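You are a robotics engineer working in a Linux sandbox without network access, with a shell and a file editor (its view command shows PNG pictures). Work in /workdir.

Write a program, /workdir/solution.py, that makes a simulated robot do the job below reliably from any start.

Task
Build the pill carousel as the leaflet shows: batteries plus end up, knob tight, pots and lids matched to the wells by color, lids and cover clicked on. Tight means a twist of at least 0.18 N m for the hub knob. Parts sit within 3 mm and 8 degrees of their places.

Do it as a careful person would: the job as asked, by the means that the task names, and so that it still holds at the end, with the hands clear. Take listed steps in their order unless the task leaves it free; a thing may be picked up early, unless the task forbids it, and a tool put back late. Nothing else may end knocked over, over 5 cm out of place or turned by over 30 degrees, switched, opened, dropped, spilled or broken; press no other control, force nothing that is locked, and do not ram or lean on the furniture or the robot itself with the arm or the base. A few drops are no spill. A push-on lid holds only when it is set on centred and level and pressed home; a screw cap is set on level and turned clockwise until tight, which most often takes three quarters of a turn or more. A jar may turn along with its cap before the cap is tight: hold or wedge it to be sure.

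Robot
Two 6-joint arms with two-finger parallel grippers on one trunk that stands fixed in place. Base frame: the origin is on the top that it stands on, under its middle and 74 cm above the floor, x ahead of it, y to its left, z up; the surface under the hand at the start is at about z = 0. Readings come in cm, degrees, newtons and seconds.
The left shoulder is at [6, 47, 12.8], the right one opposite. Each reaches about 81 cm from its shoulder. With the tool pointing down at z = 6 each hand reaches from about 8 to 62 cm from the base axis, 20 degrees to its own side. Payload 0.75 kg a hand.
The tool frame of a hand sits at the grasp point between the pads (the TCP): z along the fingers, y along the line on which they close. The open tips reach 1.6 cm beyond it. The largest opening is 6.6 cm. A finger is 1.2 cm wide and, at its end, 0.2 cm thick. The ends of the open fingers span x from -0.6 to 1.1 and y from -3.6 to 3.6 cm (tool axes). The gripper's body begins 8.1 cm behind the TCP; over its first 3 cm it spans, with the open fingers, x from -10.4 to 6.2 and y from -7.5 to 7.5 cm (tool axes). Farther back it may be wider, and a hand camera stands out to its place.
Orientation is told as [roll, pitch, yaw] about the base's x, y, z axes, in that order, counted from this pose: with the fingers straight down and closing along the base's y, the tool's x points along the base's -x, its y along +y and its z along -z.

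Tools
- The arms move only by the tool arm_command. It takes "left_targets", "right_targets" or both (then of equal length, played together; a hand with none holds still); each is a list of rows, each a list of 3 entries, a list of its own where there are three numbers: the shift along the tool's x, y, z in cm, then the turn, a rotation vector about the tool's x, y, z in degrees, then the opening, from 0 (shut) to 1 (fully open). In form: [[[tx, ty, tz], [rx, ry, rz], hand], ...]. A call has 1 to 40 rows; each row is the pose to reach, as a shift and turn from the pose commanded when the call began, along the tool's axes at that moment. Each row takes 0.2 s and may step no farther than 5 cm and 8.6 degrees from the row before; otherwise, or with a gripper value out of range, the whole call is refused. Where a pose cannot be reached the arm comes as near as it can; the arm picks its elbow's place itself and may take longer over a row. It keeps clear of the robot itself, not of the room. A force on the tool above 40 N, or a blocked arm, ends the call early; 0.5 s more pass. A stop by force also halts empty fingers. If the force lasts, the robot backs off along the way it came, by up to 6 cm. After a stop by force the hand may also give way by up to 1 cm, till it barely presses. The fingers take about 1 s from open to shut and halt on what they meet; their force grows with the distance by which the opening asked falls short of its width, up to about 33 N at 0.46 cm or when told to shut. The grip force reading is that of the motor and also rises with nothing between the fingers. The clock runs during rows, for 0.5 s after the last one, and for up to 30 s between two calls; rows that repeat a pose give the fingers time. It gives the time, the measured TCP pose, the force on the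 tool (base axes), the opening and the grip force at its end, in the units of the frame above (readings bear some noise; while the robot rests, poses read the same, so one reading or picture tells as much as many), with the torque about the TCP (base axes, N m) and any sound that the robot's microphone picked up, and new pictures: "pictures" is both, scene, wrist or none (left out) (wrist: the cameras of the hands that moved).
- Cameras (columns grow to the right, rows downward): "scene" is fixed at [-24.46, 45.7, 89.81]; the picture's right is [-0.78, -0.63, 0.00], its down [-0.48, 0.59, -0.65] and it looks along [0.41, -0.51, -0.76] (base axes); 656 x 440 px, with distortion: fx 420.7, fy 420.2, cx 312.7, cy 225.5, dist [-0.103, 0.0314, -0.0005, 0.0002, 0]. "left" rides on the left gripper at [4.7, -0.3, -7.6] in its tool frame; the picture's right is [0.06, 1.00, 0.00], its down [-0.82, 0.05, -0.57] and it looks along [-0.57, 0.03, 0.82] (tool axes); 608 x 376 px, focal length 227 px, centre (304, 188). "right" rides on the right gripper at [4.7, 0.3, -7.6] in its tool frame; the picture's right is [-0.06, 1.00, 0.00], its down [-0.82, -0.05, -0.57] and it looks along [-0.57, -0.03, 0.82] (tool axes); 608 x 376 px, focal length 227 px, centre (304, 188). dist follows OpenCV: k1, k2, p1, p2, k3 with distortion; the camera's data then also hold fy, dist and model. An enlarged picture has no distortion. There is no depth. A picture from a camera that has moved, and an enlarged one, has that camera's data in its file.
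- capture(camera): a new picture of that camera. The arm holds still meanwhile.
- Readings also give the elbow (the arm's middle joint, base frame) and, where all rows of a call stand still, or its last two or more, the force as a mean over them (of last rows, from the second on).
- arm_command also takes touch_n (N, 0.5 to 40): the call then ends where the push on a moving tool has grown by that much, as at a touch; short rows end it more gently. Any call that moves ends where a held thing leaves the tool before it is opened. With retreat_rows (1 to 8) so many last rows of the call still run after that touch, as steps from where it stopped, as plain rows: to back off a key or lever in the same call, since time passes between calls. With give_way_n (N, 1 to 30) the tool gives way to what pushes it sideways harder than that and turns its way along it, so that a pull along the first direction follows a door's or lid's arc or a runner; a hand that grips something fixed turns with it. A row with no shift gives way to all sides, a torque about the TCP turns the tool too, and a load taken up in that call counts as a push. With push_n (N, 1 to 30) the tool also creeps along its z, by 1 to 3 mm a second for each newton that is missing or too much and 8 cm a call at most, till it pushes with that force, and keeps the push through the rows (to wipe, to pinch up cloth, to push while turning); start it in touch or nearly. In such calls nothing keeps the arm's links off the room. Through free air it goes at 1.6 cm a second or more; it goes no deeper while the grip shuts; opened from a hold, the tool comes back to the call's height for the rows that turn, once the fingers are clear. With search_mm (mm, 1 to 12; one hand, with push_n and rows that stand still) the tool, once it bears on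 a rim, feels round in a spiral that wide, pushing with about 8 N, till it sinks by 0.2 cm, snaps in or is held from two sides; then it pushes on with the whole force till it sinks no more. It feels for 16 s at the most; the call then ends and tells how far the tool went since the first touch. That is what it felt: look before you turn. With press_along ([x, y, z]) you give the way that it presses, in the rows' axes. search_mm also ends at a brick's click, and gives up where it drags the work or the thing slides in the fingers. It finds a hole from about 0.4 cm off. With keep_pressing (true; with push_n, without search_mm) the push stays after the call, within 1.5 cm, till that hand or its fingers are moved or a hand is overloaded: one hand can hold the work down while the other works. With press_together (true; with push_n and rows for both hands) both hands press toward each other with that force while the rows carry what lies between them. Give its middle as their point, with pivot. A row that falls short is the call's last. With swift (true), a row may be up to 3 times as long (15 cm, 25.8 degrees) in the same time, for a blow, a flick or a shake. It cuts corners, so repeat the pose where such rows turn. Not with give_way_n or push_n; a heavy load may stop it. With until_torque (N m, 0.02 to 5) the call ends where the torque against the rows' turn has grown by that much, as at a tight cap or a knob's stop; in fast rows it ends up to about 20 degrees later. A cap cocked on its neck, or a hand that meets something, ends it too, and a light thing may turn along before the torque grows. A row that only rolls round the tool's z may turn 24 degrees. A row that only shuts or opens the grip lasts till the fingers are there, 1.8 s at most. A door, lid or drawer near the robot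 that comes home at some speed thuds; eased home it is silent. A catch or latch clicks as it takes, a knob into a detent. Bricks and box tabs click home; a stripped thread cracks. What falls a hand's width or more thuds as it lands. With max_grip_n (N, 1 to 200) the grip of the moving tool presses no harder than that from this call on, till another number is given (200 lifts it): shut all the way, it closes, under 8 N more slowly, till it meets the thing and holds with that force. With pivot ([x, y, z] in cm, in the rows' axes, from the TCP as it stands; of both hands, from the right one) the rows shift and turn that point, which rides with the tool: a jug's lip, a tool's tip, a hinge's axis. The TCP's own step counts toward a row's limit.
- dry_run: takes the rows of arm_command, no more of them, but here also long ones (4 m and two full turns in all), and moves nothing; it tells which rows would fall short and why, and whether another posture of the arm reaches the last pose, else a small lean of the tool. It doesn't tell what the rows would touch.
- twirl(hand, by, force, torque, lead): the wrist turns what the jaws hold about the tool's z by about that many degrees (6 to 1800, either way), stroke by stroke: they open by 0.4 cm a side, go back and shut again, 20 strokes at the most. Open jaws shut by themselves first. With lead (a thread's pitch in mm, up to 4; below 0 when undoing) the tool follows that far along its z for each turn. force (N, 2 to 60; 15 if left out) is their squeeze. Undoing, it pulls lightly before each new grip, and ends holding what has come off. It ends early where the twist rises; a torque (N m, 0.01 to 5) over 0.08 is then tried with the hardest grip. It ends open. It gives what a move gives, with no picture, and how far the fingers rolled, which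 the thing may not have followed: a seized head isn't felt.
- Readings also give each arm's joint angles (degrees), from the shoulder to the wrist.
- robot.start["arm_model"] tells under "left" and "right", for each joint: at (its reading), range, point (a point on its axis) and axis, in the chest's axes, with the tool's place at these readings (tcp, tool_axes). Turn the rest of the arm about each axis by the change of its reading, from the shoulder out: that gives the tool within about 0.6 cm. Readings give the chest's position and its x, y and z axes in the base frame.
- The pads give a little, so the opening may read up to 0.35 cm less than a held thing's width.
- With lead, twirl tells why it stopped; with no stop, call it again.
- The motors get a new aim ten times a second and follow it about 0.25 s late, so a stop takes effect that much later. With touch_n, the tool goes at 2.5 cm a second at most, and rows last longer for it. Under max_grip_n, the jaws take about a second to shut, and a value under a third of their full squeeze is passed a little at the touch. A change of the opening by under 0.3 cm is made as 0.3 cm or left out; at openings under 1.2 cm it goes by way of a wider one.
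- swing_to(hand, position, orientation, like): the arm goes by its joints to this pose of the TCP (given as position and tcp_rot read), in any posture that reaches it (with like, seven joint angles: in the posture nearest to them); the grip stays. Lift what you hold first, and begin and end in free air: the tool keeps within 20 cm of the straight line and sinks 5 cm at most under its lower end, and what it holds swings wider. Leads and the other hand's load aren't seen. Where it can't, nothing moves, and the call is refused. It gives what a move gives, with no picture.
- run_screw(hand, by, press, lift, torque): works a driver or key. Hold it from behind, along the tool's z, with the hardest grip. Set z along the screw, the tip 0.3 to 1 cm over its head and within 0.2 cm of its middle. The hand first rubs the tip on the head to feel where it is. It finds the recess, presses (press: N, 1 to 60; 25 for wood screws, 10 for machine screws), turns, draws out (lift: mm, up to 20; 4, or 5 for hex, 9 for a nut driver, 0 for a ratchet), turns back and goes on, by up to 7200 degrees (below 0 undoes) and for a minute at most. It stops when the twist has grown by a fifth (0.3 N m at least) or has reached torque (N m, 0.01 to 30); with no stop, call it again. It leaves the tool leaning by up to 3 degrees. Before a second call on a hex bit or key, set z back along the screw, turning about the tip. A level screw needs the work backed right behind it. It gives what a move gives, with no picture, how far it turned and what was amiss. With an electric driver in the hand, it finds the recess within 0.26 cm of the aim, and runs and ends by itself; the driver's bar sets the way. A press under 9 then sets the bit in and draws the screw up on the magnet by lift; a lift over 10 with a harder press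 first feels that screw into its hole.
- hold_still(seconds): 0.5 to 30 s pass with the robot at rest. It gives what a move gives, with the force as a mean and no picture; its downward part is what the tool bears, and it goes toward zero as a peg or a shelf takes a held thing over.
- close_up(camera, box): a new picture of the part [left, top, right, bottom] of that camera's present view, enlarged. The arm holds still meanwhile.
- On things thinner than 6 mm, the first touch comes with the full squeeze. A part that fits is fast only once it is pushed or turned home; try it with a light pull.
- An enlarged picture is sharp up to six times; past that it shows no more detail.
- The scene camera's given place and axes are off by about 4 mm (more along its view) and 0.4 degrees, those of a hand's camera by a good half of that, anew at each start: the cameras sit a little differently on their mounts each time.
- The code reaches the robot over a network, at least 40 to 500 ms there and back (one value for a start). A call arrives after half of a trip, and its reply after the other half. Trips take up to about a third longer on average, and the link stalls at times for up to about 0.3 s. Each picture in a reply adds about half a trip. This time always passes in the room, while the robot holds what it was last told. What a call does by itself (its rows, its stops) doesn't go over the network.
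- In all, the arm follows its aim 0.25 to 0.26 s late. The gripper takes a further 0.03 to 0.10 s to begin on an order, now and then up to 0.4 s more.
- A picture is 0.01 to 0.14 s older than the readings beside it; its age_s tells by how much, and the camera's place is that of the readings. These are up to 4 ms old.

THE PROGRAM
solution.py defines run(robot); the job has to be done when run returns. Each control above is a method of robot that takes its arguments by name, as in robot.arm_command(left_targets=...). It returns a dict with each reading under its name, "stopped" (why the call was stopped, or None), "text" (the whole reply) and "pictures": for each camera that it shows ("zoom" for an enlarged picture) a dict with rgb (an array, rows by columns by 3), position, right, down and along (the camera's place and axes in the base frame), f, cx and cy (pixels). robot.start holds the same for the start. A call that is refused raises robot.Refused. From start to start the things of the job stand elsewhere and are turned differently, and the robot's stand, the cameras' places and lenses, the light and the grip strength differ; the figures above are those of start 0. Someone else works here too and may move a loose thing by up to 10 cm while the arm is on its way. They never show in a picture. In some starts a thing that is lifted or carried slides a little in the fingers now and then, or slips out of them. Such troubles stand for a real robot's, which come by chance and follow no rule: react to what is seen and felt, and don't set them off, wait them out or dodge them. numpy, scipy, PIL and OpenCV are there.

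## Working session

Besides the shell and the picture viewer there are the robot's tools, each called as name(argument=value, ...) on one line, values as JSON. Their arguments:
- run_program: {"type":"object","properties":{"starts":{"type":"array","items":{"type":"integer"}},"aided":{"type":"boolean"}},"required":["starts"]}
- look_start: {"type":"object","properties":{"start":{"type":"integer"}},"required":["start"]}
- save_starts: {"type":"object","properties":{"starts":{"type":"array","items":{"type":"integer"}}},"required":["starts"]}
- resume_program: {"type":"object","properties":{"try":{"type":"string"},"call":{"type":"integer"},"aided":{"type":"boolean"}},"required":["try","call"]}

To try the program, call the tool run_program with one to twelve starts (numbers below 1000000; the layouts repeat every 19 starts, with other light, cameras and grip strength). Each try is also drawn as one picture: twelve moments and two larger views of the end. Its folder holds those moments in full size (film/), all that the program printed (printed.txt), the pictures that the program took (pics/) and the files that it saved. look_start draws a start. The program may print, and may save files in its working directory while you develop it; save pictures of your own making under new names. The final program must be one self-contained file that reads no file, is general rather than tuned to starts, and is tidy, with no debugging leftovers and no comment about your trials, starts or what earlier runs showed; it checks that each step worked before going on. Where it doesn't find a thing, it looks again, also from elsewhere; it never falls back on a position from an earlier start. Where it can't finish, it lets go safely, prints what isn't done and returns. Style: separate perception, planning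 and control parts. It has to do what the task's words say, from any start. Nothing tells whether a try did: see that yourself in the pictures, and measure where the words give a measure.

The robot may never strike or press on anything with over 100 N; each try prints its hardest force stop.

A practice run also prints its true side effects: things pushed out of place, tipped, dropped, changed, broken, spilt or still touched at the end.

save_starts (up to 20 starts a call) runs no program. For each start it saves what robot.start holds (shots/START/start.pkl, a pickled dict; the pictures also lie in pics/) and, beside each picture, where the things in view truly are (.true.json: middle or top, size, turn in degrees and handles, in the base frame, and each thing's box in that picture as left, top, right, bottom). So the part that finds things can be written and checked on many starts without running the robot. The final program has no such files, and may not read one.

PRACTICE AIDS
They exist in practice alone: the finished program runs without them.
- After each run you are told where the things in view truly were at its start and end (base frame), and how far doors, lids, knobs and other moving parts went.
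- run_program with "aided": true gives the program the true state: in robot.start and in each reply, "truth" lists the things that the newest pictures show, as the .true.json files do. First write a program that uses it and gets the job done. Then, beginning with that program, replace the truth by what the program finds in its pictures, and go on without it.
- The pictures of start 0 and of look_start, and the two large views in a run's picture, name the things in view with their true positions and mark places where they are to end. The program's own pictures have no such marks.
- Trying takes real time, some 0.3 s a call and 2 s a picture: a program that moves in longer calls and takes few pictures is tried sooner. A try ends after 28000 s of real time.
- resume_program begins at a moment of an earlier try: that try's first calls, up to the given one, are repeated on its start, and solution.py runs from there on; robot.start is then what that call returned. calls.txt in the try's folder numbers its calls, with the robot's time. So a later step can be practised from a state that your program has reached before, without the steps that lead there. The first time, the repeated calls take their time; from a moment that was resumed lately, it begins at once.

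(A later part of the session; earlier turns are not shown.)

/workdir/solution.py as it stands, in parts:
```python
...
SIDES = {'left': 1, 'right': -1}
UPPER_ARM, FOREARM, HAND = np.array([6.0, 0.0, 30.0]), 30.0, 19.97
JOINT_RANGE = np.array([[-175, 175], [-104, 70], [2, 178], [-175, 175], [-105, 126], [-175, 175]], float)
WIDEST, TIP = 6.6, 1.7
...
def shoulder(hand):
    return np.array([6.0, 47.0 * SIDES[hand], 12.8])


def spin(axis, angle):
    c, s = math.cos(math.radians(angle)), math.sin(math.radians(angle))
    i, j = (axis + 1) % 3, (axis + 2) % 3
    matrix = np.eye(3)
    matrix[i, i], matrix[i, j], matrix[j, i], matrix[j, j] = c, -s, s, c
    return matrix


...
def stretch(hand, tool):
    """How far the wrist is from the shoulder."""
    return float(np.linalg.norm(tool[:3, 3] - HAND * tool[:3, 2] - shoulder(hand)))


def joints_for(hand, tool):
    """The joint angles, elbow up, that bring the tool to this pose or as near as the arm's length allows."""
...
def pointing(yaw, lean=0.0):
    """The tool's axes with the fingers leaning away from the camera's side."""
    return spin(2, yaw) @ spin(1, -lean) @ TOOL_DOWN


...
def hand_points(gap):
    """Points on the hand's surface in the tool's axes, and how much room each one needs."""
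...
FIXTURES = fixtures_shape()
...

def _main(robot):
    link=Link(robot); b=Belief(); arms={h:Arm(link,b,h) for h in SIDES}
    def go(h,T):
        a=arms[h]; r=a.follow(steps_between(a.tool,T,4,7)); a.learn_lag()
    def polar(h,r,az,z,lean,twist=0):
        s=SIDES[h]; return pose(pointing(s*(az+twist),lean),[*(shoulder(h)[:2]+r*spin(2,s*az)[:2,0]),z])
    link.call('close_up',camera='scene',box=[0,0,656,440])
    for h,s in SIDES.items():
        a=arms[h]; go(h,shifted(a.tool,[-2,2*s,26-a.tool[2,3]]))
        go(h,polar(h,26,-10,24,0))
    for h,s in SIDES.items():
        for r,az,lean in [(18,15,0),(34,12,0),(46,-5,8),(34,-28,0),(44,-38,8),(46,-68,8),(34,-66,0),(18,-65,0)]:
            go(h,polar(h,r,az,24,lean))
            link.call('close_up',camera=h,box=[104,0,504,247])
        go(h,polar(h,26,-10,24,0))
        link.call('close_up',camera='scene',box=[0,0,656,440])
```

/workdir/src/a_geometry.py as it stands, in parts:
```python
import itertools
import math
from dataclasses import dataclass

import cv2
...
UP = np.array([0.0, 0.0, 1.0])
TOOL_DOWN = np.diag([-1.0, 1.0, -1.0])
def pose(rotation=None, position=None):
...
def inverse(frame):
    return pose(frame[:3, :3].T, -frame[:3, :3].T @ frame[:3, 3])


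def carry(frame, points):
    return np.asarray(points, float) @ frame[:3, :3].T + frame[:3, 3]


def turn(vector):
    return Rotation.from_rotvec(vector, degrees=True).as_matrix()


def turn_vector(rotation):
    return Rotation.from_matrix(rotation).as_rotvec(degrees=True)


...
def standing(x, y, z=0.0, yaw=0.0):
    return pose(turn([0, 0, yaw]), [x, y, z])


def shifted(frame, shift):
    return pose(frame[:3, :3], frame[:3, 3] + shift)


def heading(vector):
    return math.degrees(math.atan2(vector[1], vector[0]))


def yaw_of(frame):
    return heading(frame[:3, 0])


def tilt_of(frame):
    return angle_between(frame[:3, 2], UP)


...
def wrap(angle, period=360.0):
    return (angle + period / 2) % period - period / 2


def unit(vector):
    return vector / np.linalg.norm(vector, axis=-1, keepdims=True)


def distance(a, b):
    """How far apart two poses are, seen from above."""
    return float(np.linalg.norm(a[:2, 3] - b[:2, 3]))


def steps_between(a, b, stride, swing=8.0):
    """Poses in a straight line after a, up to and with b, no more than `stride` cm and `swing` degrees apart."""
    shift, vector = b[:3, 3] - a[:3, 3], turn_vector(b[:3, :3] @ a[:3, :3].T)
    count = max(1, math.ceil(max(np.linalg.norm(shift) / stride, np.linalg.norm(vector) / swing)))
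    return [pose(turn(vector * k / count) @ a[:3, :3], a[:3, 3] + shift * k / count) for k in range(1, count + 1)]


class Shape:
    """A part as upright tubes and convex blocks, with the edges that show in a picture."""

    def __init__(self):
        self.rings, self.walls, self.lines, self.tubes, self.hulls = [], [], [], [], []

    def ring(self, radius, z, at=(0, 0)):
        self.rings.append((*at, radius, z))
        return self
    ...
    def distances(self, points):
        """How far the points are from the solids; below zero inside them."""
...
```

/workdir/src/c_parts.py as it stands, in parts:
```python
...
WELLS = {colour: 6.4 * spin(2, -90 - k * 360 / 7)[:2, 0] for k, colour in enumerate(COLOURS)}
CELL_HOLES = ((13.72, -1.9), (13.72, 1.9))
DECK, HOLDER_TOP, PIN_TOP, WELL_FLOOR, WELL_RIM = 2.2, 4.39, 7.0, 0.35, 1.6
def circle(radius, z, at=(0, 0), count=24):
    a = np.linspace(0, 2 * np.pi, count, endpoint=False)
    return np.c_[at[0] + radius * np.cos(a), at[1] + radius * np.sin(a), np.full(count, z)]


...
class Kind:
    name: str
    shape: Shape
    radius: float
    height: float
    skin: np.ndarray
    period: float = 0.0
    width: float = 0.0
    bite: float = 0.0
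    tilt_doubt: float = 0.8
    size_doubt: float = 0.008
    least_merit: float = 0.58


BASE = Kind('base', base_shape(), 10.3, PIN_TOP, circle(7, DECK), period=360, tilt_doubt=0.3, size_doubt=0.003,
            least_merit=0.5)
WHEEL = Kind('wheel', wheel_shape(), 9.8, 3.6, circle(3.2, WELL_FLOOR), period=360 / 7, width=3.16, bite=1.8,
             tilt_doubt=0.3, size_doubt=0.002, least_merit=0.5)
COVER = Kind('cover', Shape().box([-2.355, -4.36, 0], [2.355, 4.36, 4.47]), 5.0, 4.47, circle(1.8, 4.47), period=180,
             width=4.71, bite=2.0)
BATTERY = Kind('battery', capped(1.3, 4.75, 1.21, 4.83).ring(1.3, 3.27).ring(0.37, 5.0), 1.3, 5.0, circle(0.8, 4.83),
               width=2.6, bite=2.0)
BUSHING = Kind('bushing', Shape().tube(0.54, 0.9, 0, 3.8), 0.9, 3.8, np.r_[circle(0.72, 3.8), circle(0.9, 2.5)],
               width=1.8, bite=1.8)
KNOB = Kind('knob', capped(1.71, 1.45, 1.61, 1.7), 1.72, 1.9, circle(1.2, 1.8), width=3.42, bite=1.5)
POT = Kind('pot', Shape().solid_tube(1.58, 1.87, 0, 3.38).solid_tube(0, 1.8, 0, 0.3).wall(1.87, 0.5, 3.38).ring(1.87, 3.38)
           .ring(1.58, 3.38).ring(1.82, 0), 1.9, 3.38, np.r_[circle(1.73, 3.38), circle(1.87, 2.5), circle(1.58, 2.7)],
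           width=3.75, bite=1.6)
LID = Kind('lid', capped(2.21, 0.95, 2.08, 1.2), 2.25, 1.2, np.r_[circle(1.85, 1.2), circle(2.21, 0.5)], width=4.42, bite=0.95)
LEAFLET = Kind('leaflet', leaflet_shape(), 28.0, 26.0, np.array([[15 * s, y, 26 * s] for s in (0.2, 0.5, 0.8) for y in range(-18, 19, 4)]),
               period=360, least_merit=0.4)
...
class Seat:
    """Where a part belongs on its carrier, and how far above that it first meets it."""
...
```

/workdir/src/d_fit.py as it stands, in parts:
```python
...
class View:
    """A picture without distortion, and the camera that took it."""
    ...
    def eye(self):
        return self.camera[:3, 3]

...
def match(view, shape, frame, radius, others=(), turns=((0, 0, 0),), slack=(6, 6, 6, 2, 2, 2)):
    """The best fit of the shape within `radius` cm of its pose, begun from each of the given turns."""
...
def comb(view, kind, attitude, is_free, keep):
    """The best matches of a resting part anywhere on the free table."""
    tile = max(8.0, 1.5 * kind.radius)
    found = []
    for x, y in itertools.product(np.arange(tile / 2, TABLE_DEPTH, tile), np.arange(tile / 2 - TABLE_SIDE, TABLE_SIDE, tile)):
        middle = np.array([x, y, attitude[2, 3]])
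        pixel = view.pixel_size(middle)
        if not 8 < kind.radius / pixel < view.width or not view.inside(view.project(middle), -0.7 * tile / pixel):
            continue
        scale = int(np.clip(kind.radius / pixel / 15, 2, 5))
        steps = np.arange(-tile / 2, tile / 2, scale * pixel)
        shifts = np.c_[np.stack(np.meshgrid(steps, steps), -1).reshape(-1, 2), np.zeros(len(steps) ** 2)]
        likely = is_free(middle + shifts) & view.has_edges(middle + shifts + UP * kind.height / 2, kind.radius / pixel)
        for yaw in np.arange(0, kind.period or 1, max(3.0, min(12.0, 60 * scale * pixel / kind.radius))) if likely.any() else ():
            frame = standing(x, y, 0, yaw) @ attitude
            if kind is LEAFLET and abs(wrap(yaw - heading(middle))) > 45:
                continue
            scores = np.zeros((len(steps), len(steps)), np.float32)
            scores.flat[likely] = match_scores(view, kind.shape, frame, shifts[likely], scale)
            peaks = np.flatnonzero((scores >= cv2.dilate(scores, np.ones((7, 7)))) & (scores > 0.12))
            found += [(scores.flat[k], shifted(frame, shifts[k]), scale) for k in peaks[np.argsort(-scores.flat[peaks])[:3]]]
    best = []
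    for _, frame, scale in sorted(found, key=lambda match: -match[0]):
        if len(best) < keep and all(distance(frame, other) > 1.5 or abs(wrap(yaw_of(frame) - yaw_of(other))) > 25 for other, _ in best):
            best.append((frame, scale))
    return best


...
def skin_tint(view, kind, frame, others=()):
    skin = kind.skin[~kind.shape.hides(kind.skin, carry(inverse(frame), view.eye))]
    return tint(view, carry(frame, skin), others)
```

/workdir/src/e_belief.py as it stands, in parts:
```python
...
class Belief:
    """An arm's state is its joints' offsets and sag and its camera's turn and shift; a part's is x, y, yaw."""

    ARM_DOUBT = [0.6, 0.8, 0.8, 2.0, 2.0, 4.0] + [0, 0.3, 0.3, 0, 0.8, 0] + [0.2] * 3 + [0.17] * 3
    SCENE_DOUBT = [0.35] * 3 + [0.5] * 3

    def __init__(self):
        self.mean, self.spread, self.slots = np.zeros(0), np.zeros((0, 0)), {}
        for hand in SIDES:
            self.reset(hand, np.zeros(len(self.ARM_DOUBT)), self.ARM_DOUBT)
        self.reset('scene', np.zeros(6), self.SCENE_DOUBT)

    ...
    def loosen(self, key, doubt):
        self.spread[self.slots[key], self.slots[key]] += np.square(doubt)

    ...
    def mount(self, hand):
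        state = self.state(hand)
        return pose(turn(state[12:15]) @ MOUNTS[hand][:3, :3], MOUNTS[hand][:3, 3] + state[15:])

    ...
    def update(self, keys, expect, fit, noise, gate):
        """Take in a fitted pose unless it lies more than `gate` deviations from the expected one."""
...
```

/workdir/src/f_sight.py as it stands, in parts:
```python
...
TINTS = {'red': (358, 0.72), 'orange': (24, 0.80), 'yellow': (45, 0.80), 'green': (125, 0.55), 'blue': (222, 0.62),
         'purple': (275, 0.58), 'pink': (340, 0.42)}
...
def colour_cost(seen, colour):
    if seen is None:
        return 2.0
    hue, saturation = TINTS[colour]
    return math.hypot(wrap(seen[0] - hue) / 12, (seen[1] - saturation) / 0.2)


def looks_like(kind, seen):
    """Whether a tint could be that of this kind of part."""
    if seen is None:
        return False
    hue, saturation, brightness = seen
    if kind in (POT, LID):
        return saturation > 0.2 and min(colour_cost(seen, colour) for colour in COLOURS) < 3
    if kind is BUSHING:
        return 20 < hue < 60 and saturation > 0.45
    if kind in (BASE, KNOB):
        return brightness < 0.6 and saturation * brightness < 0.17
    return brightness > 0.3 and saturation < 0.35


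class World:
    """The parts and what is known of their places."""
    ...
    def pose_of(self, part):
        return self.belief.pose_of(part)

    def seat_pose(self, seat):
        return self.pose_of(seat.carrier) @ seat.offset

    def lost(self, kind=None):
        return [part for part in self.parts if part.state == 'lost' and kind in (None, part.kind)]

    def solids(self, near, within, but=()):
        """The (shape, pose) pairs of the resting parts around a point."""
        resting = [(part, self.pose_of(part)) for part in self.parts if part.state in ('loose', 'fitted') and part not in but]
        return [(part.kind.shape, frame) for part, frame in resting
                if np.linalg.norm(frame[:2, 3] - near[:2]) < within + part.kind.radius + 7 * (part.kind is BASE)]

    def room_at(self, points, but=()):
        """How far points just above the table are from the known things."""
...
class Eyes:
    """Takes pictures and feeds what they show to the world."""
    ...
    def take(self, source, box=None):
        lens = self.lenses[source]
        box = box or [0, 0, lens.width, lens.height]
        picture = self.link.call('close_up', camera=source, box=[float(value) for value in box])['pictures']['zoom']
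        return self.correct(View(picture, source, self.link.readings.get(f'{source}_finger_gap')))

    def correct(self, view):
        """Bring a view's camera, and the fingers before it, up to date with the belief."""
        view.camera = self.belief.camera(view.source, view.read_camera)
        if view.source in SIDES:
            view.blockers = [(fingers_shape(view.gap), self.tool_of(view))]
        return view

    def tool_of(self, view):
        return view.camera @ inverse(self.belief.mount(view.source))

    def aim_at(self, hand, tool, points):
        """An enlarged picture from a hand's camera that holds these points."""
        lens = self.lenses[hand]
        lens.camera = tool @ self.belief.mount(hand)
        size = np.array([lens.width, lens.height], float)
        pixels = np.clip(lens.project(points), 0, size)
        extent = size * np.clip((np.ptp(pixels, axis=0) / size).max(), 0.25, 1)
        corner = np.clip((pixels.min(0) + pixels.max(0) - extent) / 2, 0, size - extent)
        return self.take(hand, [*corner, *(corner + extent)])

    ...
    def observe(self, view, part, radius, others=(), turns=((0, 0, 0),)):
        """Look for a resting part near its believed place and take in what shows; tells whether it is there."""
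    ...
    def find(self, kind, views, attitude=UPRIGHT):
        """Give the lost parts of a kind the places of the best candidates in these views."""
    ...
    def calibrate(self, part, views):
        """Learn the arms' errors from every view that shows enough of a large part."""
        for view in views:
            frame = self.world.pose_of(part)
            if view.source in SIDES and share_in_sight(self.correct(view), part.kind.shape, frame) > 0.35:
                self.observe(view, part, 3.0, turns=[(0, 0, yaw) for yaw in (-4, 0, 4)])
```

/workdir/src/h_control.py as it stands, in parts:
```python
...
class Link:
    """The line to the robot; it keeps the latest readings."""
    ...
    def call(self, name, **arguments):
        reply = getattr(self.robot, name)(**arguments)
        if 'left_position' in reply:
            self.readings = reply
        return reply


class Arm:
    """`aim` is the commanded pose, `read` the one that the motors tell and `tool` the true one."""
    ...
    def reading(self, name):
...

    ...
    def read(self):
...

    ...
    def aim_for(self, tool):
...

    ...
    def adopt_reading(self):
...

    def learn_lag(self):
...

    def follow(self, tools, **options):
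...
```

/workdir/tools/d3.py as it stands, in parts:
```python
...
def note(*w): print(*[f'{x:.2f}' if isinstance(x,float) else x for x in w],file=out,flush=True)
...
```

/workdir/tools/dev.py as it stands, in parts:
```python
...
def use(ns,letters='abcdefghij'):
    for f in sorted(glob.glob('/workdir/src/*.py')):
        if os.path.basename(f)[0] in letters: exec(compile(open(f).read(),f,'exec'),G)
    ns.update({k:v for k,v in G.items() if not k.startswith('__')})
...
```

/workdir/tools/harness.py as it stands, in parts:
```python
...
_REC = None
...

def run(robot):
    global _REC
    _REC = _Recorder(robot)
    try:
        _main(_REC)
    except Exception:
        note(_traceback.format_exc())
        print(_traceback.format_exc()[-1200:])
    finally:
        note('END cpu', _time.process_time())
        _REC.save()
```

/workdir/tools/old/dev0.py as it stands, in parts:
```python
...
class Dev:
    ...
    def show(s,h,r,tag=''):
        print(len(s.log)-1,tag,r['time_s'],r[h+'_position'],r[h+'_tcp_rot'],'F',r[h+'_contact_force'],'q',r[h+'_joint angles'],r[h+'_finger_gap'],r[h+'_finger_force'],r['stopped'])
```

```bash
cd /workdir && python - <<'EOF'
p='/workdir/src/f_sight.py'; s=open(p).read()
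a=s.index('TINTS ='); b=s.index('UPRIGHT')
s=s[:a]+'''TINTS = {'red': (359, 9, 0.72), 'orange': (23, 7, 0.75), 'yellow': (43, 8, 0.78), 'green': (120, 25, 0.45),
         'blue': (224, 14, 0.55), 'purple': (278, 18, 0.48), 'pink': (339, 10, 0.4)}
'''+s[b:]
s=s.replace('''    hue, saturation = TINTS[colour]
    return math.hypot(wrap(seen[0] - hue) / 12, (seen[1] - saturation) / 0.2)''','''    hue, spread, saturation = TINTS[colour]
    return math.hypot(wrap(seen[0] - hue) / spread, (seen[1] - saturation) / 0.2)''')
s=s.replace("    return brightness > 0.3 and saturation < 0.35","    return saturation < 0.35 and (kind is BATTERY or brightness > 0.25)")
s=s.replace('''    def aim_at(self, hand, tool, points):
        """An enlarged picture from a hand's camera that holds these points."""
        lens = self.lenses[hand]
        lens.camera = tool @ self.belief.mount(hand)
''','''    def aim_at(self, source, points, tool=None):
        """An enlarged picture that holds these points; a hand's camera needs its tool's pose."""
        lens = self.lenses[source]
        if source in SIDES:
            lens.camera = tool @ self.belief.mount(source)
''').replace("return self.take(hand, [*corner","return self.take(source, [*corner")
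s+='''
    def in_hand(self, view, part, held):
        """The pose of a held part in the tool's axes, or None if it doesn't show near the believed one."""
        tool = self.tool_of(self.correct(view))
        fit = match(view, part.kind.shape, tool @ held, 0.5, slack=(3, 3, 3, 1, 1, 1))
        if fit.support < 0.6:
            swings = [angle * tool[:3, 1] for angle in (-20, -10, 0, 10, 20)]
            fit = max([fit] + [match(view, part.kind.shape, shifted(tool @ held, -drop * UP), 1.0, turns=swings)
                               for drop in (0, 0.5, 1.0)], key=lambda fit: fit.support)
        note('   in hand', part, 'sup', fit.support, fit.count, 'pos', (inverse(tool) @ fit.pose)[:3, 3], 'moved', (inverse(tool) @ fit.pose)[:3, 3] - held[:3, 3], turn_vector((inverse(tool) @ fit.pose)[:3, :3] @ held[:3, :3].T), 'tint', skin_tint(view, part.kind, fit.pose))  #dev
        return inverse(tool) @ fit.pose if fit.support > 0.45 else None
'''
open(p,'w').write(s)
p='/workdir/src/d_fit.py'; s=open(p).read()
s=s.replace("            if kind is LEAFLET and abs(wrap(yaw - heading(middle))) > 45:","            if kind is LEAFLET and (abs(wrap(yaw)) > 45 or x < 30):")
open(p,'w').write(s)
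p='/workdir/src/e_belief.py'; s=open(p).read()
s=s.replace("[0.6, 0.8, 0.8, 2.0, 2.0, 4.0]","[1.0, 1.0, 1.0, 2.5, 2.5, 4.0]")
open(p,'w').write(s)
p='/workdir/src/c_parts.py'; s=open(p).read()
s=s.replace("least_merit: float = 0.58","least_merit: float = 0.55")
open(p,'w').write(s)
EOF
cat > src/g_plan.py <<'EOF'


# ======================================================================================
# Planning: which hand takes a part, how it is turned, and which way it goes.
# ======================================================================================

PRECISE_STRETCH, FULL_STRETCH = 58.6, 59.8
LEANS = (0, 10, 20, 28)
RELAY_COST = 3.0
PLAY = (0.9, 0.6, 0.35)


@dataclass
class Grasp:
    """One end of a move: the tool's pose, and how far each finger stands off the part while open."""
    cost: float = math.inf
    tool: np.ndarray = None
    play: float = 0.0


@dataclass
class Move:
    """`stop` is a resting pose on the way to the seat, or None if the move ends there."""
    hand: str = ''
    take: Grasp = None
    leave: Grasp = None
    stop: np.ndarray = None
    cost: float = math.inf


def bearing(hand, frame):
    return heading(frame[:3, 3] - shoulder(hand))


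def tool_yaw(tool):
    return heading(tool[:3, 1]) - 90


def twist_of(hand, tool):
    return wrap(tool_yaw(tool) - bearing(hand, tool))


def around(hand, radius, angle, z, lean=0.0):
    """A tool pose that points away from the shoulder; positive angles are on the arm's outer side."""
    angle *= SIDES[hand]
    return pose(pointing(angle, lean), [*(shoulder(hand)[:2] + radius * spin(2, angle)[:2, 0]), z])


def within_reach(hand, tool):
    wrist = tool[:3, 3] - HAND * tool[:3, 2] - shoulder(hand)
    excess = math.hypot(*wrist[:2]) - math.sqrt(max(FULL_STRETCH ** 2 - wrist[2] ** 2, 0))
    return shifted(tool, -max(excess, 0) * unit(wrist * [1, 1, 0]))


def grip_pose(kind, point, yaw, lean):
    """The tool's pose with the fingertips' pads at this point."""
    axes = pointing(yaw, lean)
    return pose(axes, point - axes @ [0 if kind is KNOB else 0.2, 0, TIP - 0.15 - 0.5 * math.sin(math.radians(abs(lean)))])


def grip_point(kind, frame):
    return carry(frame, [0, 0, kind.height - kind.bite + 0.15])


def outline(kind):
    """Points on a part's outside."""
    if kind is COVER:
        return np.array(list(itertools.product((-2.36, 0, 2.36), np.linspace(-4.36, 4.36, 5), (0, 4.47))))
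    return np.r_[circle(kind.radius, 0, count=int(8 + 4 * kind.radius)), circle(kind.radius, min(kind.height, 1.6), count=8), [[0, 0, 0]]]


class Planner:
    def __init__(self, world):
        self.world = world

    def obstacles(self, near, within, but=()):
        return [(FIXTURES, np.eye(4)), *self.world.solids(near, within, but)]

    @staticmethod
    def room(points, obstacles):
        """How far each point is from the table and the obstacles."""
        room = points[:, 2].copy()
        for shape, frame in obstacles:
            room = np.minimum(room, shape.distances(carry(inverse(frame), points)))
        return room

    def grasp_at(self, hand, kind, tool, obstacles):
        """What it costs to bring the hand down to this pose and to open or shut it there."""
        raised = shifted(tool, 3 * UP)
        joints = joints_for(hand, tool)
        if stretch(hand, raised) > PRECISE_STRETCH or (np.abs(joints - JOINT_RANGE.mean(1)) > np.ptp(JOINT_RANGE, axis=1) / 2 - 8).any():
            return Grasp()
        best = Grasp()
        for play in PLAY:
            points, needs = hand_points(min(kind.width + 2 * play, WIDEST))
            low = carry(tool, points)
            spare = self.room(np.r_[low, low + 6 * UP], obstacles) - np.tile(needs, 2)
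            spare[:len(low)] += (low[:, 2] < 0.6) * 0.3
            cost = (max(stretch(hand, raised) - 54, 0) ** 2 / 20 + abs(twist_of(hand, tool)) / 150 + (PLAY[0] - play)
                    + 4 * max(0.5 - spare.min(), 0))
            if spare.min() > 0 and cost < best.cost:
                best = Grasp(cost, tool, play)
            if spare.min() > 0.5 or spare.min() < -0.8:
                break
        return best

    def grasps(self, hand, part, frame, lean, step=15):
        """The grasps of an upright part at this pose, by their yaw relative to it."""
        obstacles = self.obstacles(frame[:3, 3], 16, [part])
        yaws = (90, 270) if part.kind is COVER else range(0, 360, step)
        point = grip_point(part.kind, frame)
        return [self.grasp_at(hand, part.kind, grip_pose(part.kind, point, yaw_of(frame) + yaw, lean), obstacles) for yaw in yaws]

    @staticmethod
    def pair(hand, kind, lean, takes, leaves):
        """The cheapest move from these grasps at its two ends; the wheel must be held the same way at both."""
        def cheapest(grasps):
            return min(grasps, key=lambda grasp: grasp.cost)
        pairs = zip(takes, leaves) if kind is WHEEL else [(cheapest(takes), cheapest(leaves))]
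        return min((Move(hand, take, leave, None, take.cost + leave.cost + abs(lean) / 10) for take, leave in pairs),
                   key=lambda move: move.cost)

    def move(self, part, goal):
        """The next move that brings a part toward its goal, by way of a free spot if that is better."""
        kind, start = part.kind, self.world.pose_of(part)
        ways = [(hand, lean) for hand in SIDES for lean in LEANS + (-10, -20) * (kind is COVER)]
        takes = {way: self.grasps(way[0], part, start, way[1]) for way in ways}
        leaves = {way: self.grasps(way[0], part, goal, way[1]) for way in ways if kind is not KNOB or way[1] == 0}
        best = min((self.pair(way[0], kind, way[1], takes[way], leaves[way]) for way in leaves), key=lambda move: move.cost)
        first, second = (min(ends, key=lambda way: min(grasp.cost for grasp in ends[way]) + abs(way[1]) / 10) for ends in (takes, leaves))
        least = sum(min(grasp.cost for grasp in ends[way]) + abs(way[1]) / 10 for ends, way in ((takes, first), (leaves, second)))
        for spot in self.free_spots(part, first[0], second[0]) if least + RELAY_COST < best.cost else ():
            move = self.pair(first[0], kind, first[1], takes[first], self.grasps(first[0], part, spot, first[1]))
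            onward = self.pair(second[0], kind, second[1], self.grasps(second[0], part, spot, second[1]), leaves[second])
            if move.cost + onward.cost + RELAY_COST < best.cost:
                best = Move(move.hand, move.take, move.leave, spot, move.cost + onward.cost + RELAY_COST)
        return best

    def free_spots(self, part, *hands, count=6):
        """Resting poses on the free table that these hands reach with ease, the best first."""
        grid = np.array([(x, y, 0) for x in np.arange(6, 50, 1.5) for y in np.arange(-45, 46, 1.5)])
        room = self.world.room_at(grid, [part]) - part.kind.radius
        spans = np.array([np.linalg.norm(grid[:, :2] - shoulder(hand)[:2], axis=1) for hand in hands])
        high = self.room(grid + 9 * UP, self.obstacles(grid.mean(0), 70, [part]))
        merit = (np.minimum(room, 4) + 0.3 * np.minimum(high, 8) - 0.5 * np.maximum(spans - 49, 0).sum(0) - 0.3 * np.maximum(22 - spans, 0).sum(0)
                 - 0.02 * np.linalg.norm(grid - self.world.pose_of(part)[:3, 3], axis=1))
        spots = []
        for k in np.argsort(-merit):
            if room[k] > 1.2 and len(spots) < count and all(np.linalg.norm(grid[k] - spot[:3, 3]) > 4 for spot in spots):
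                spots.append(standing(*grid[k], 0.5 * (bearing(hands[0], pose(None, grid[k])) + bearing(hands[-1], pose(None, grid[k]))) + 90))
        return spots

    def route(self, hand, start, goal, gap, load=None):
        """Tool poses from start to goal that keep the hand, and the points of its load, clear of everything."""
        points, needs = hand_points(gap)
        if load is not None:
            points, needs = np.r_[points, load], np.r_[needs, np.full(len(load), 0.1)]
        obstacles = self.obstacles((start[:3, 3] + goal[:3, 3]) / 2, distance(start, goal) / 2 + 30)
        best = (-math.inf, None)
        for lift, bow in itertools.product((0, 2, 4, 6, 8, 11, 14, 18, 22), (0, 1, -1)):
            path = self.arch(hand, start, goal, min(start[2, 3], goal[2, 3]) + lift, bow)
            spare = (self.room(np.vstack([carry(tool, points) for tool in path]), obstacles).reshape(len(path), -1) - needs).min(1)
            gone = np.r_[0, np.cumsum(np.linalg.norm(np.diff([tool[:3, 3] for tool in path], axis=0), axis=1))]
            wanted = np.minimum(1.6, np.minimum(spare[0] + 0.15 * gone, spare[-1] + 0.15 * (gone[-1] - gone)))
            cramped = max(0, 15 - min(distance(tool, pose(None, shoulder(hand))) for tool in path[len(path) // 3:-len(path) // 3]))
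            merit = (spare - wanted).min() - 0.1 * cramped
            if merit > best[0] + 0.05:
                best = (merit, path)
            if merit > -0.1:
                break
        if best[0] < -0.1: note('   tight route', best[0])  #dev
        return best[1]

    @staticmethod
    def arch(hand, start, goal, height, bow):
        """A path that rises to a height, crosses straight or bowed about the shoulder, and comes down."""
        ends, foot = np.array([start[:3, 3], goal[:3, 3]]), shoulder(hand) * [1, 1, 0]
        radii = np.linalg.norm(ends[:, :2] - foot[:2], axis=1)
        bearings, twists = [bearing(hand, tool) for tool in (start, goal)], [twist_of(hand, tool) for tool in (start, goal)]
        leans = [turn_vector(spin(2, -tool_yaw(tool)) @ tool[:3, :3] @ TOOL_DOWN) for tool in (start, goal)]
        span = max(distance(start, goal), abs(twists[1] - twists[0]) / 5, np.linalg.norm(leans[1] - leans[0]) / 4, 1.0)
        path = []
        for t in np.linspace(0, 1, int(span / 1.5) + 2):
            straight = ends[0] + t * (ends[1] - ends[0])
            curved = foot + np.interp(t, (0, 1), radii) * spin(2, np.interp(t, (0, 1), bearings))[:, 0]
            place = curved if bow > 0 else straight + bow * 0.3 * min(span, 40) * math.sin(math.pi * t) * unit(curved - foot)
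            yaw = heading(place - foot) + np.interp(t, (0, 1), twists)
            axes = spin(2, yaw) @ turn(leans[0] + t * (leans[1] - leans[0])) @ TOOL_DOWN
            path.append(pose(axes, [*place[:2], max(height, min(ends[:, 2]) if height > min(ends[:, 2]) else straight[2])]))
        for k, tool in enumerate(path):
            along = span * k / (len(path) - 1)
            tool[2, 3] = max(tool[2, 3], start[2, 3] - 0.7 * along, goal[2, 3] - 0.7 * (span - along))
        path = [start, *steps_between(start, path[0], 1.5), *path[1:], *steps_between(path[-1], goal, 1.5)]
        return [start, *(within_reach(hand, tool) for tool in path[1:-1]), goal]
EOF
cat >> src/h_control.py <<'EOF'

    def travel(self, path, pace):
        """Follow a path at up to `pace` cm a row, starting and ending gently."""
        lengths = [max(np.linalg.norm(b[:3, 3] - a[:3, 3]), pace * np.linalg.norm(turn_vector(b[:3, :3] @ a[:3, :3].T)) / 7.5, 1e-6)
                   for a, b in zip(path, path[1:])]
        marks, tools, gone = np.r_[0, np.cumsum(lengths)], [], 0.0
        while gone < marks[-1]:
            gone = min(marks[-1], gone + min(pace, 0.8 + 0.6 * gone, 0.6 + 0.35 * (marks[-1] - gone)))
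            k = min(np.searchsorted(marks, gone, side='right'), len(path) - 1)
            tools.append(between(path[k - 1], path[k], (gone - marks[k - 1]) / lengths[k - 1]))
        reply = self.follow(tools)
        if not reply['stopped']:
            self.learn_lag()
        return reply

    def settle(self, tool, tolerance, point=(0, 0, TIP), tries=5):
        """Come to rest at a pose with every joint turning as it will on the way down; returns how far off `point` is."""
        down = joints_for(self.hand, shifted(tool, -0.3 * UP)) - joints_for(self.hand, shifted(tool, 0.3 * UP))
        back = np.where(np.abs(down) > 0.12, np.sign(down), 1) * np.clip(np.abs(down), 0.9, 2.0)
        for attempt in range(tries):
            aim, lag = self.aim_for(tool), self.lag
            if self.play([aim - back, aim - back, aim - back / 2, aim, aim])['stopped']:
                return math.inf
            self.learn_lag()
            if attempt:
                self.lag = lag + 0.6 * (self.lag - lag)
            miss = carry(self.tool, point) - carry(tool, point)
            note('   settle', attempt, miss, 'stretch', stretch(self.hand, tool))  #dev
            if np.linalg.norm(miss * [1, 1, 0.3]) < tolerance:
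                break
        return float(np.linalg.norm(miss[:2]))

    def slide(self, start, goal, pace, **options):
        """Go straight from one pose to another without learning from what holds the hand back."""
        reply = self.follow(steps_between(start, goal, pace), **options)
        note('   slide', 'off', self.tool[:3, 3] - goal[:3, 3], 'F', self.reading('contact_force'), 'gap', self.gap, heard(reply))  #dev
        return reply

    def set_fingers(self, opening, **options):
        self.opening = opening
        return self.play([joints_for(self.hand, self.aim)], **options)


def heard(reply):
    """What the microphone picked up during a call."""
    return ' '.join(line for line in reply['text'].splitlines() if not re.match(r'(left|right|chest|time)[_ ]', line))
EOF
python - <<'EOF'
p='/workdir/src/a_geometry.py'; s=open(p).read()
a=s.index('def steps_between'); b=s.index('class Shape')
s=s[:a]+'''def between(a, b, share):
    return pose(turn(share * turn_vector(b[:3, :3] @ a[:3, :3].T)) @ a[:3, :3], a[:3, 3] + share * (b[:3, 3] - a[:3, 3]))


def steps_between(a, b, stride, swing=8.0):
    """Poses in a straight line after a, up to and with b, no more than `stride` cm and `swing` degrees apart."""
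    shift, angle = np.linalg.norm(b[:3, 3] - a[:3, 3]), np.linalg.norm(turn_vector(b[:3, :3] @ a[:3, :3].T))
    count = max(1, math.ceil(max(shift / stride, angle / swing)))
    return [between(a, b, k / count) for k in range(1, count + 1)]


'''+s[b:]
s=s.replace("import math\n","import math\nimport re\n")
open(p,'w').write(s)
EOF
cat > src/i_job.py <<'EOF'


# ======================================================================================
# The job.
# ======================================================================================

VIEWPOINTS = ((34, -66, 0), (46, -68, 8), (44, -38, 8), (46, -5, 8), (34, 12, 0), (34, -28, 0), (18, -65, 0), (18, 15, 0))
WIDE = [104, 0, 504, 247]


class Trouble(Exception):
    """A step that can't be done."""


class Job:
    def __init__(self, robot):
        self.link, self.world = Link(robot), World()
        self.eyes, self.planner = Eyes(self.link, self.world), Planner(self.world)
        self.arms = {hand: Arm(self.link, self.world.belief, hand) for hand in SIDES}
        self.parked = set()

    def steps(self):
        """The parts and their seats in the leaflet's order."""
        world = self.world
        for battery, hole in zip(world.batteries, CELL_HOLES):
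            yield battery, Seat(world.base, standing(*hole, DECK), HOLDER_TOP - DECK)
        yield world.cover, Seat(world.base, standing(13.72, 0, 3.0), HOLDER_TOP - 3.0)
        yield world.bushing, Seat(world.base, standing(0, 0, DECK), PIN_TOP - DECK)
        yield world.wheel, Seat(world.base, standing(0, 0, DECK), 3.8)
        yield world.knob, Seat(world.base, standing(0, 0, 6.0), 1.0)
        order = ('green', 'yellow', 'orange', 'red', 'pink', 'purple', 'blue')
        for colour in order:
            yield world.pots[colour], Seat(world.wheel, standing(*WELLS[colour], WELL_FLOOR), WELL_RIM - WELL_FLOOR)
        for colour in order:
            yield world.lids[colour], Seat(world.pots[colour], standing(0, 0, 2.5), 0.9)

    # ---------------------------------------------------------------- getting about

    def go(self, hand, goal, load=None):
        """Bring a hand to a pose, with the other one out of its way."""
        for other in set(SIDES) - self.parked - {hand}:
            self.park(other)
        self.parked.discard(hand)
        return self.drive(hand, goal, load)

    def drive(self, hand, goal, load=None):
        arm = self.arms[hand]
        return arm.travel(self.planner.route(hand, arm.tool, within_reach(hand, goal), arm.gap, load), 4.2 if load is None else 3.0)

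    def park(self, hand):
        self.drive(hand, around(hand, 28, -25, 22))
        self.parked.add(hand)

    # ---------------------------------------------------------------- finding things

    def view_from(self, hand, radius, angle, lean):
        self.go(hand, around(hand, radius, angle, 24, lean))
        self.arms[hand].opening = WIDEST
        return self.eyes.take(hand, WIDE)

    def survey(self):
        world, eyes = self.world, self.eyes
        far_side = np.array(list(itertools.product((42, 70), (-35, 45), (0, 26))), float)
        scenes, views = [], {}
        for hand, arm in self.arms.items():
            self.drive(hand, pose(arm.tool[:3, :3], [*arm.tool[:2, 3], max(arm.tool[2, 3], 24)]))
        for hand in SIDES:
            scenes.append(eyes.aim_at('scene', far_side))
            views[hand] = [self.view_from(hand, *point) for point in VIEWPOINTS]
        left, right = views['left'], views['right']
        eyes.find(LEAFLET, scenes)
        eyes.find(BASE, [view for pair in zip(left, right) for view in pair])
        eyes.calibrate(world.base, left + right)
        eyes.find(WHEEL, left[::-1] + right)
        eyes.calibrate(world.wheel, left + right)
        for kind in (POT, LID):
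            eyes.find(kind, right[::-1] + left)
        for kind in (COVER, KNOB, BATTERY, BUSHING):
            eyes.find(kind, left[::-1] + right)
        note('LOST', [str(part) for part in world.lost()])  #dev

    def look(self, hand, frames_and_radii):
        """An enlarged picture of the balls about these points."""
        points = [point + radius * way for point, radius in frames_and_radii for way in np.r_[np.eye(3), -np.eye(3)]]
        return self.eyes.aim_at(hand, np.array(points), self.arms[hand].tool)

    def ball(self, kind, frame, margin):
        return carry(frame, [0, 0, kind.height / 2]), math.hypot(kind.radius, kind.height / 2) + margin

    def sight(self, hand, part, radius):
        """Look at a resting part afresh; tells whether it is where it was believed to be."""
        view = self.look(hand, [self.ball(part.kind, self.world.pose_of(part), radius / 2)])
        self.world.belief.loosen(part, [radius / 3, radius / 3, radius])
        return self.eyes.observe(view, part, radius)

    # ---------------------------------------------------------------- taking and leaving

    def pick(self, part, move):
        """Take a part; returns its pose in the tool's axes, or None if it isn't in the hand."""
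        hand, kind, world, arm = move.hand, part.kind, self.world, self.arms[move.hand]
        planned = world.pose_of(part)
        arm.opening = min(kind.width + 2 * move.take.play, WIDEST)
        self.go(hand, shifted(move.take.tool, (kind.bite + (9 if kind is WHEEL else 4)) * UP))
        if not self.sight(hand, part, 1.5):
            part.state = 'lost'
            return None
        frame = world.pose_of(part)
        spun = wrap(yaw_of(frame) - yaw_of(planned)) if kind.period else 0
        grip = pose(turn([0, 0, spun]) @ move.take.tool[:3, :3], move.take.tool[:3, 3] + frame[:3, 3] - planned[:3, 3])
        above = shifted(grip, (kind.bite + 0.7) * UP)
        arm.slide(arm.tool, shifted(above, UP), 1.5)
        arm.settle(above, 0.08)
        arm.slide(above, grip, 0.6)
        arm.set_fingers(0)
        note('   gripped', part, 'gap', arm.gap, arm.reading('finger_force'), 'off', arm.tool[:3, 3] - grip[:3, 3])  #dev
        held = inverse(arm.tool) @ frame
        held[:3, 3] -= [0, (inverse(arm.tool) @ np.r_[grip_point(kind, frame), 1])[1], 0]
        part.state = 'held'
        self.eyes.in_hand(self.look(hand, [self.ball(kind, arm.tool @ held, 0.5)]), part, held)  #dev
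        arm.slide(grip, shifted(grip, 1.5 * UP), 0.6)
        return held

    @staticmethod
    def tool_for(kind, held, goal, planned):
        """The tool's pose that brings a held part to its goal, turned as near to the planned pose as the part allows."""
        tool = goal @ inverse(held)
        spare = wrap(tool_yaw(planned) - tool_yaw(tool))
        spare = 0 if kind is WHEEL else spare - wrap(spare, kind.period) if kind.period else spare
        return goal @ standing(0, 0, 0, spare) @ inverse(held)

    def check_load(self, hand, part, held, goal, references):
        """Measure the held part and what it goes on in one picture."""
        arm = self.arms[hand]
        view = self.look(hand, [self.ball(part.kind, arm.tool @ held, 0.3), (goal[:3, 3], part.kind.radius + 2.5)])
        held = self.eyes.in_hand(view, part, held)
        for reference in references:
            self.world.belief.loosen(reference, [0.06, 0.06, 0.3])
            self.eyes.observe(view, reference, 0.6, [(part.kind.shape, self.eyes.tool_of(self.eyes.correct(view)) @ held)])
        return held

    def release(self, hand, part, move, tool, held):
        arm = self.arms[hand]
        frame = arm.tool @ held
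        arm.set_fingers(min(part.kind.width + 2 * min(move.leave.play, 0.6), WIDEST))
        arm.slide(tool, shifted(tool, (part.kind.bite + 1) * UP), 0.7)
        self.go(hand, shifted(tool, (part.kind.bite + (9 if part.kind is WHEEL else 4)) * UP))
        return frame

    def set_down(self, part, move, held):
        hand, kind, arm = move.hand, part.kind, self.arms[move.hand]
        tool = self.tool_for(kind, held, move.stop, move.leave.tool)
        self.go(hand, shifted(tool, 2 * UP), carry(held, outline(kind)))
        held = self.check_load(hand, part, held, move.stop, [])
        tool = self.tool_for(kind, held, move.stop, move.leave.tool)
        arm.settle(shifted(tool, UP), 0.3)
        arm.slide(shifted(tool, UP), shifted(tool, -0.1 * UP), 0.3)
        frame = self.release(hand, part, move, tool, held)
        self.world.belief.place(part, standing(*frame[:2, 3], 0, yaw_of(frame)), 0.3)
        part.state = 'loose'

    def insert(self, part, seat, move, held):
        hand, kind, world, arm = move.hand, part.kind, self.world, self.arms[move.hand]
        references = [seat.carrier] + [world.wheel] * (kind is LID)
        if kind is KNOB:
            references = [world.wheel]

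        def target(height):
            return shifted(self.tool_for(kind, held, world.seat_pose(seat), move.leave.tool), height * UP)

        first = {COVER: 7.2 - 3.0, WHEEL: PIN_TOP - DECK}.get(kind, seat.depth)
        self.go(hand, target(first + 2.2), carry(held, outline(kind)))
        arm.settle(target(first + 2.2), 0.3)
        held = self.check_load(hand, part, held, world.seat_pose(seat), references)
        arm.settle(target(first + 0.5), 0.1, held[:3, 3])
        held = self.check_load(hand, part, held, world.seat_pose(seat), references)
        arm.slide(target(first + 0.5), target(seat.depth + 0.5), 0.5)
        arm.settle(target(seat.depth + 0.35), 0.035, held[:3, 3], 6)
        arm.slide(target(seat.depth + 0.35), target(seat.depth - 0.5), 0.25)
        self.check_load(hand, part, held, world.seat_pose(seat), [])  #dev
        arm.slide(target(seat.depth - 0.5), target(0), 0.35)
        if kind is KNOB:
            checkpoint(self, 'knob down')  #dev
            reply = self.link.call('twirl', hand=hand, by=900, force=20, torque=0.25, lead=2)
            note('   twirl', heard(reply), arm.tool[:3, 3] - target(0)[:3, 3])  #dev
            arm.adopt_reading()
        else:
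            for extra in (0.4, 0.8, 1.2, 1.6) if kind in (LID, COVER) else (0.3,):
                arm.slide(target(0.4 - extra), target(-extra), 0.2)
            self.check_load(hand, part, held, world.seat_pose(seat), [])  #dev
            arm.slide(target(-extra), target(0), 0.4)
        frame = self.release(hand, part, move, target(0), held)
        world.belief.place(part, standing(*frame[:2, 3], world.seat_pose(seat)[2, 3], yaw_of(frame)), 0.2)
        part.state = 'fitted'
        view = self.look(hand, [self.ball(kind, world.pose_of(part), 3)])
        for seen in (*references, part):
            self.eyes.observe(view, seen, 0.6)
        note('   FITTED', part, (inverse(world.seat_pose(seat)) @ world.pose_of(part))[:3, 3], yaw_of(inverse(world.seat_pose(seat)) @ world.pose_of(part)))  #dev

    def install(self, part, seat):
        for _ in range(3):
            move = self.planner.move(part, self.world.seat_pose(seat))
            if move.cost == math.inf:
                raise Trouble(f'no hand gets the {part} to its place')
            note('MOVE', part, move.hand, 'cost', move.cost, 'lean', 180 - tilt_of(move.take.tool), 'twist', twist_of(move.hand, move.take.tool), twist_of(move.hand, move.leave.tool), 'play', move.take.play, move.leave.play, 'stop', None if move.stop is None else move.stop[:2, 3])  #dev
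            held = self.pick(part, move)
            if held is None:
                raise Trouble(f'the {part} is gone')
            if move.stop is not None:
                self.set_down(part, move, held)
            else:
                return self.insert(part, seat, move, held)

    def build(self):
        if self.world.lost(BASE):  #dev
            self.survey()
        for part, seat in self.steps():
            if part.state != 'fitted':
                checkpoint(self, str(part))  #dev
                self.install(part, seat)
        for hand in SIDES:
            self.park(hand)


def run(robot):
    job = Job(robot)
    restore(job)  #dev
    job.build()
EOF
cat >> tools/harness.py <<'EOF'


RESUME = None


def checkpoint(job, name):
    world = job.world
    state = dict(mean=world.belief.mean, spread=world.belief.spread, parked=job.parked,
                 slots={k if isinstance(k, str) else world.parts.index(k): v for k, v in world.belief.slots.items()},
                 parts=[{k: v for k, v in vars(p).items() if k != 'kind'} for p in world.parts],
                 arms={h: {k: v for k, v in vars(a).items() if k not in ('link', 'belief')} for h, a in job.arms.items()})
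    number = len(_REC.log) - 1 + (RESUME[1] if RESUME else 0)
    _pickle.dump(state, open(f'ck_{number}.pkl', 'wb'))
    note('CHECKPOINT', number, name)


def restore(job):
    if RESUME:
        state, world = _pickle.load(open(f'/workdir/runs/{RESUME[0]}/ck_{RESUME[1]}.pkl', 'rb')), job.world
        world.belief.mean, world.belief.spread, job.parked = state['mean'], state['spread'], state['parked']
        world.belief.slots = {k if isinstance(k, str) else world.parts[k]: v for k, v in state['slots'].items()}
        for part, values in zip(world.parts, state['parts']):
            vars(part).update(values)
        for hand, values in state['arms'].items():
            vars(job.arms[hand]).update(values)
        first = _pickle.load(open(f'/workdir/shots/{int(RESUME[0].split("start")[1].split("_")[0]) % 19}/start.pkl', 'rb'))
        job.eyes.lenses = {source: View(picture) for source, picture in first['pictures'].items()}
EOF
cat > tools/build.py <<'EOF'
"""build.py final | build.py dev [experiment.py] [run:call]"""
import sys, glob, re
text=''.join(open(f).read() for f in sorted(glob.glob('/workdir/src/*.py')))
if sys.argv[1]=='final':
    text=''.join(l for l in text.splitlines(True) if not l.rstrip().endswith('#dev'))
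else:
    text="import os; os.environ['OMP_NUM_THREADS']=os.environ['OPENBLAS_NUM_THREADS']='1'\n"+text.replace('def run(robot):','def _main(robot):')+open('/workdir/tools/harness.py').read()
    for f in sys.argv[2:]:
        if ':' in f: text+='\nRESUME = (%r, %s)\n'%tuple(f.split(':'))
        else: text+='\n\n'+open(f).read()
compile(text,'solution','exec'); open('/workdir/solution.py','w').write(text); print(len(text.splitlines()),'lines')
EOF
git add -A >/dev/null; git commit -qm "layers" ; python tools/build.py dev
```

```text
1565 lines
bash: git: command not found
bash: git: command not found
```

run_program(starts=[14])

```text
start 14: the program ran to its end; ended at 546 s after 248 calls; force stops 0; side effects: none; picture: runs/008_start14/film.png
truly, at the start (base frame, cm): carousel base middle [29.9, 5.8, 3.5], turned -90.0 degrees; battery middle [22.2, 50.5, 2.5], turned -150.0 degrees; battery middle [45.0, 58.6, 2.5], turned -163.0 degrees; pill pot middle [10.2, -4.4, 1.7], turned 109.0 degrees; pill pot middle [23.6, -38.1, 1.7], turned 170.0 degrees; pill pot middle [26.2, -31.2, 1.7], turned -91.0 degrees; pill pot middle [6.7, -18.6, 1.7], turned -30.0 degrees; pill pot middle [28.3, -20.4, 1.7], turned -65.0 degrees; pill pot middle [15.1, -20.4, 1.7], turned -161.0 degrees; pill pot middle [21.3, -12.6, 1.7], turned 166.0 degrees; brass bushing middle [17.1, 26.7, 1.9], turned -146.0 degrees; day wheel middle [40.8, 33.4, 1.8], turned -78.0 degrees; pill pot lid middle [42.1, -37.2, 0.6], turned 169.0 degrees; pill pot lid middle [54.6, -21.4, 0.6], turned -94.0 degrees; pill pot lid middle [37.3, -13.7, 0.6], turned -115.0 degrees; pill pot lid middle [33.4, -31.9, 0.6], turned -85.0 degrees
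truly, at the end (base frame, cm): carousel base middle [29.9, 5.8, 3.5], turned -90.0 degrees; pill pot middle [10.2, -4.4, 1.7], turned 109.0 degrees; pill pot middle [23.6, -38.1, 1.7], turned 170.0 degrees; pill pot middle [26.2, -31.2, 1.7], turned -91.0 degrees; pill pot middle [6.7, -18.6, 1.7], turned -30.0 degrees; pill pot middle [28.3, -20.4, 1.7], turned -65.0 degrees; pill pot middle [15.1, -20.4, 1.7], turned -161.0 degrees; pill pot middle [21.3, -12.6, 1.7], turned 166.0 degrees; day wheel middle [31.4, 8.8, 4.2], turned -90.0 degrees; pill pot lid middle [42.1, -37.2, 0.6], turned 169.0 degrees; pill pot lid middle [54.6, -21.4, 0.6], turned -94.0 degrees; pill pot lid middle [37.3, -13.7, 0.6], turned -115.0 degrees; pill pot lid middle [33.4, -31.9, 0.6], turned -85.0 degrees; pill pot lid middle [46.5, -18.9, 0.6], turned -100.0 degrees; pill pot lid middle [50.7, -29.9, 0.6], turned -22.0 degrees; pill pot lid middle [42.2, -26.2, 0.6], turned -24.0 degrees
  0.  ,  2.5 ],
       [-1.81, -0.48,  2.5 ],
       [-1.62, -0.93,  2.5 ],
       [-1.32, -1.32,  2.5 ],
       [-0.94, -1.62,  2.5 ],
       [-0.48, -1.81,  2.5 ],
       [-0.  , -1.87,  2.5 ],
       [ 0.48, -1.81,  2.5 ],
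       [ 0.93, -1.62,  2.5 ],
       [ 1.32, -1.32,  2.5 ],
       [ 1.62, -0.94,  2.5 ],
       [ 1.81, -0.48,  2.5 ],
       [ 1.58,  0.  ,  2.7 ],
       [ 1.53,  0.41,  2.7 ],
       [ 1.37,  0.79,  2.7 ],
       [ 1.12,  1.12,  2.7 ],
       [ 0.79,  1.37,  2.7 ],
       [ 0.41,  1.53,  2.7 ],
       [ 0.  ,  1.58,  2.7 ],
       [-0.41,  1.53,  2.7 ],
       [-0.79,  1.37,  2.7 ],
       [-1.12,  1.12,  2.7 ],
       [-1.37,  0.79,  2.7 ],
       [-1.53,  0.41,  2.7 ],
       [-1.58,  0.  ,  2.7 ],
       [-1.53, -0.41,  2.7 ],
       [-1.37, -0.79,  2.7 ],
       [-1.12, -1.12,  2.7 ],
       [-0.79, -1.37,  2.7 ],
       [-0.41, -1.53,  2.7 ],
       [-0.  , -1.58,  2.7 ],
       [ 0.41, -1.53,  2.7 ],
       [ 0.79, -1.37,  2.7 ],
       [ 1.12, -1.12,  2.7 ],
       [ 1.37, -0.79,  2.7 ],
       [ 1.53, -0.41,  2.7 ]]), period=0.0, width=3.75, bite=1.6, tilt_doubt=0.8, size_doubt=0.008, least_merit=0.55), colour='green', state='lost', attitude=None)
```

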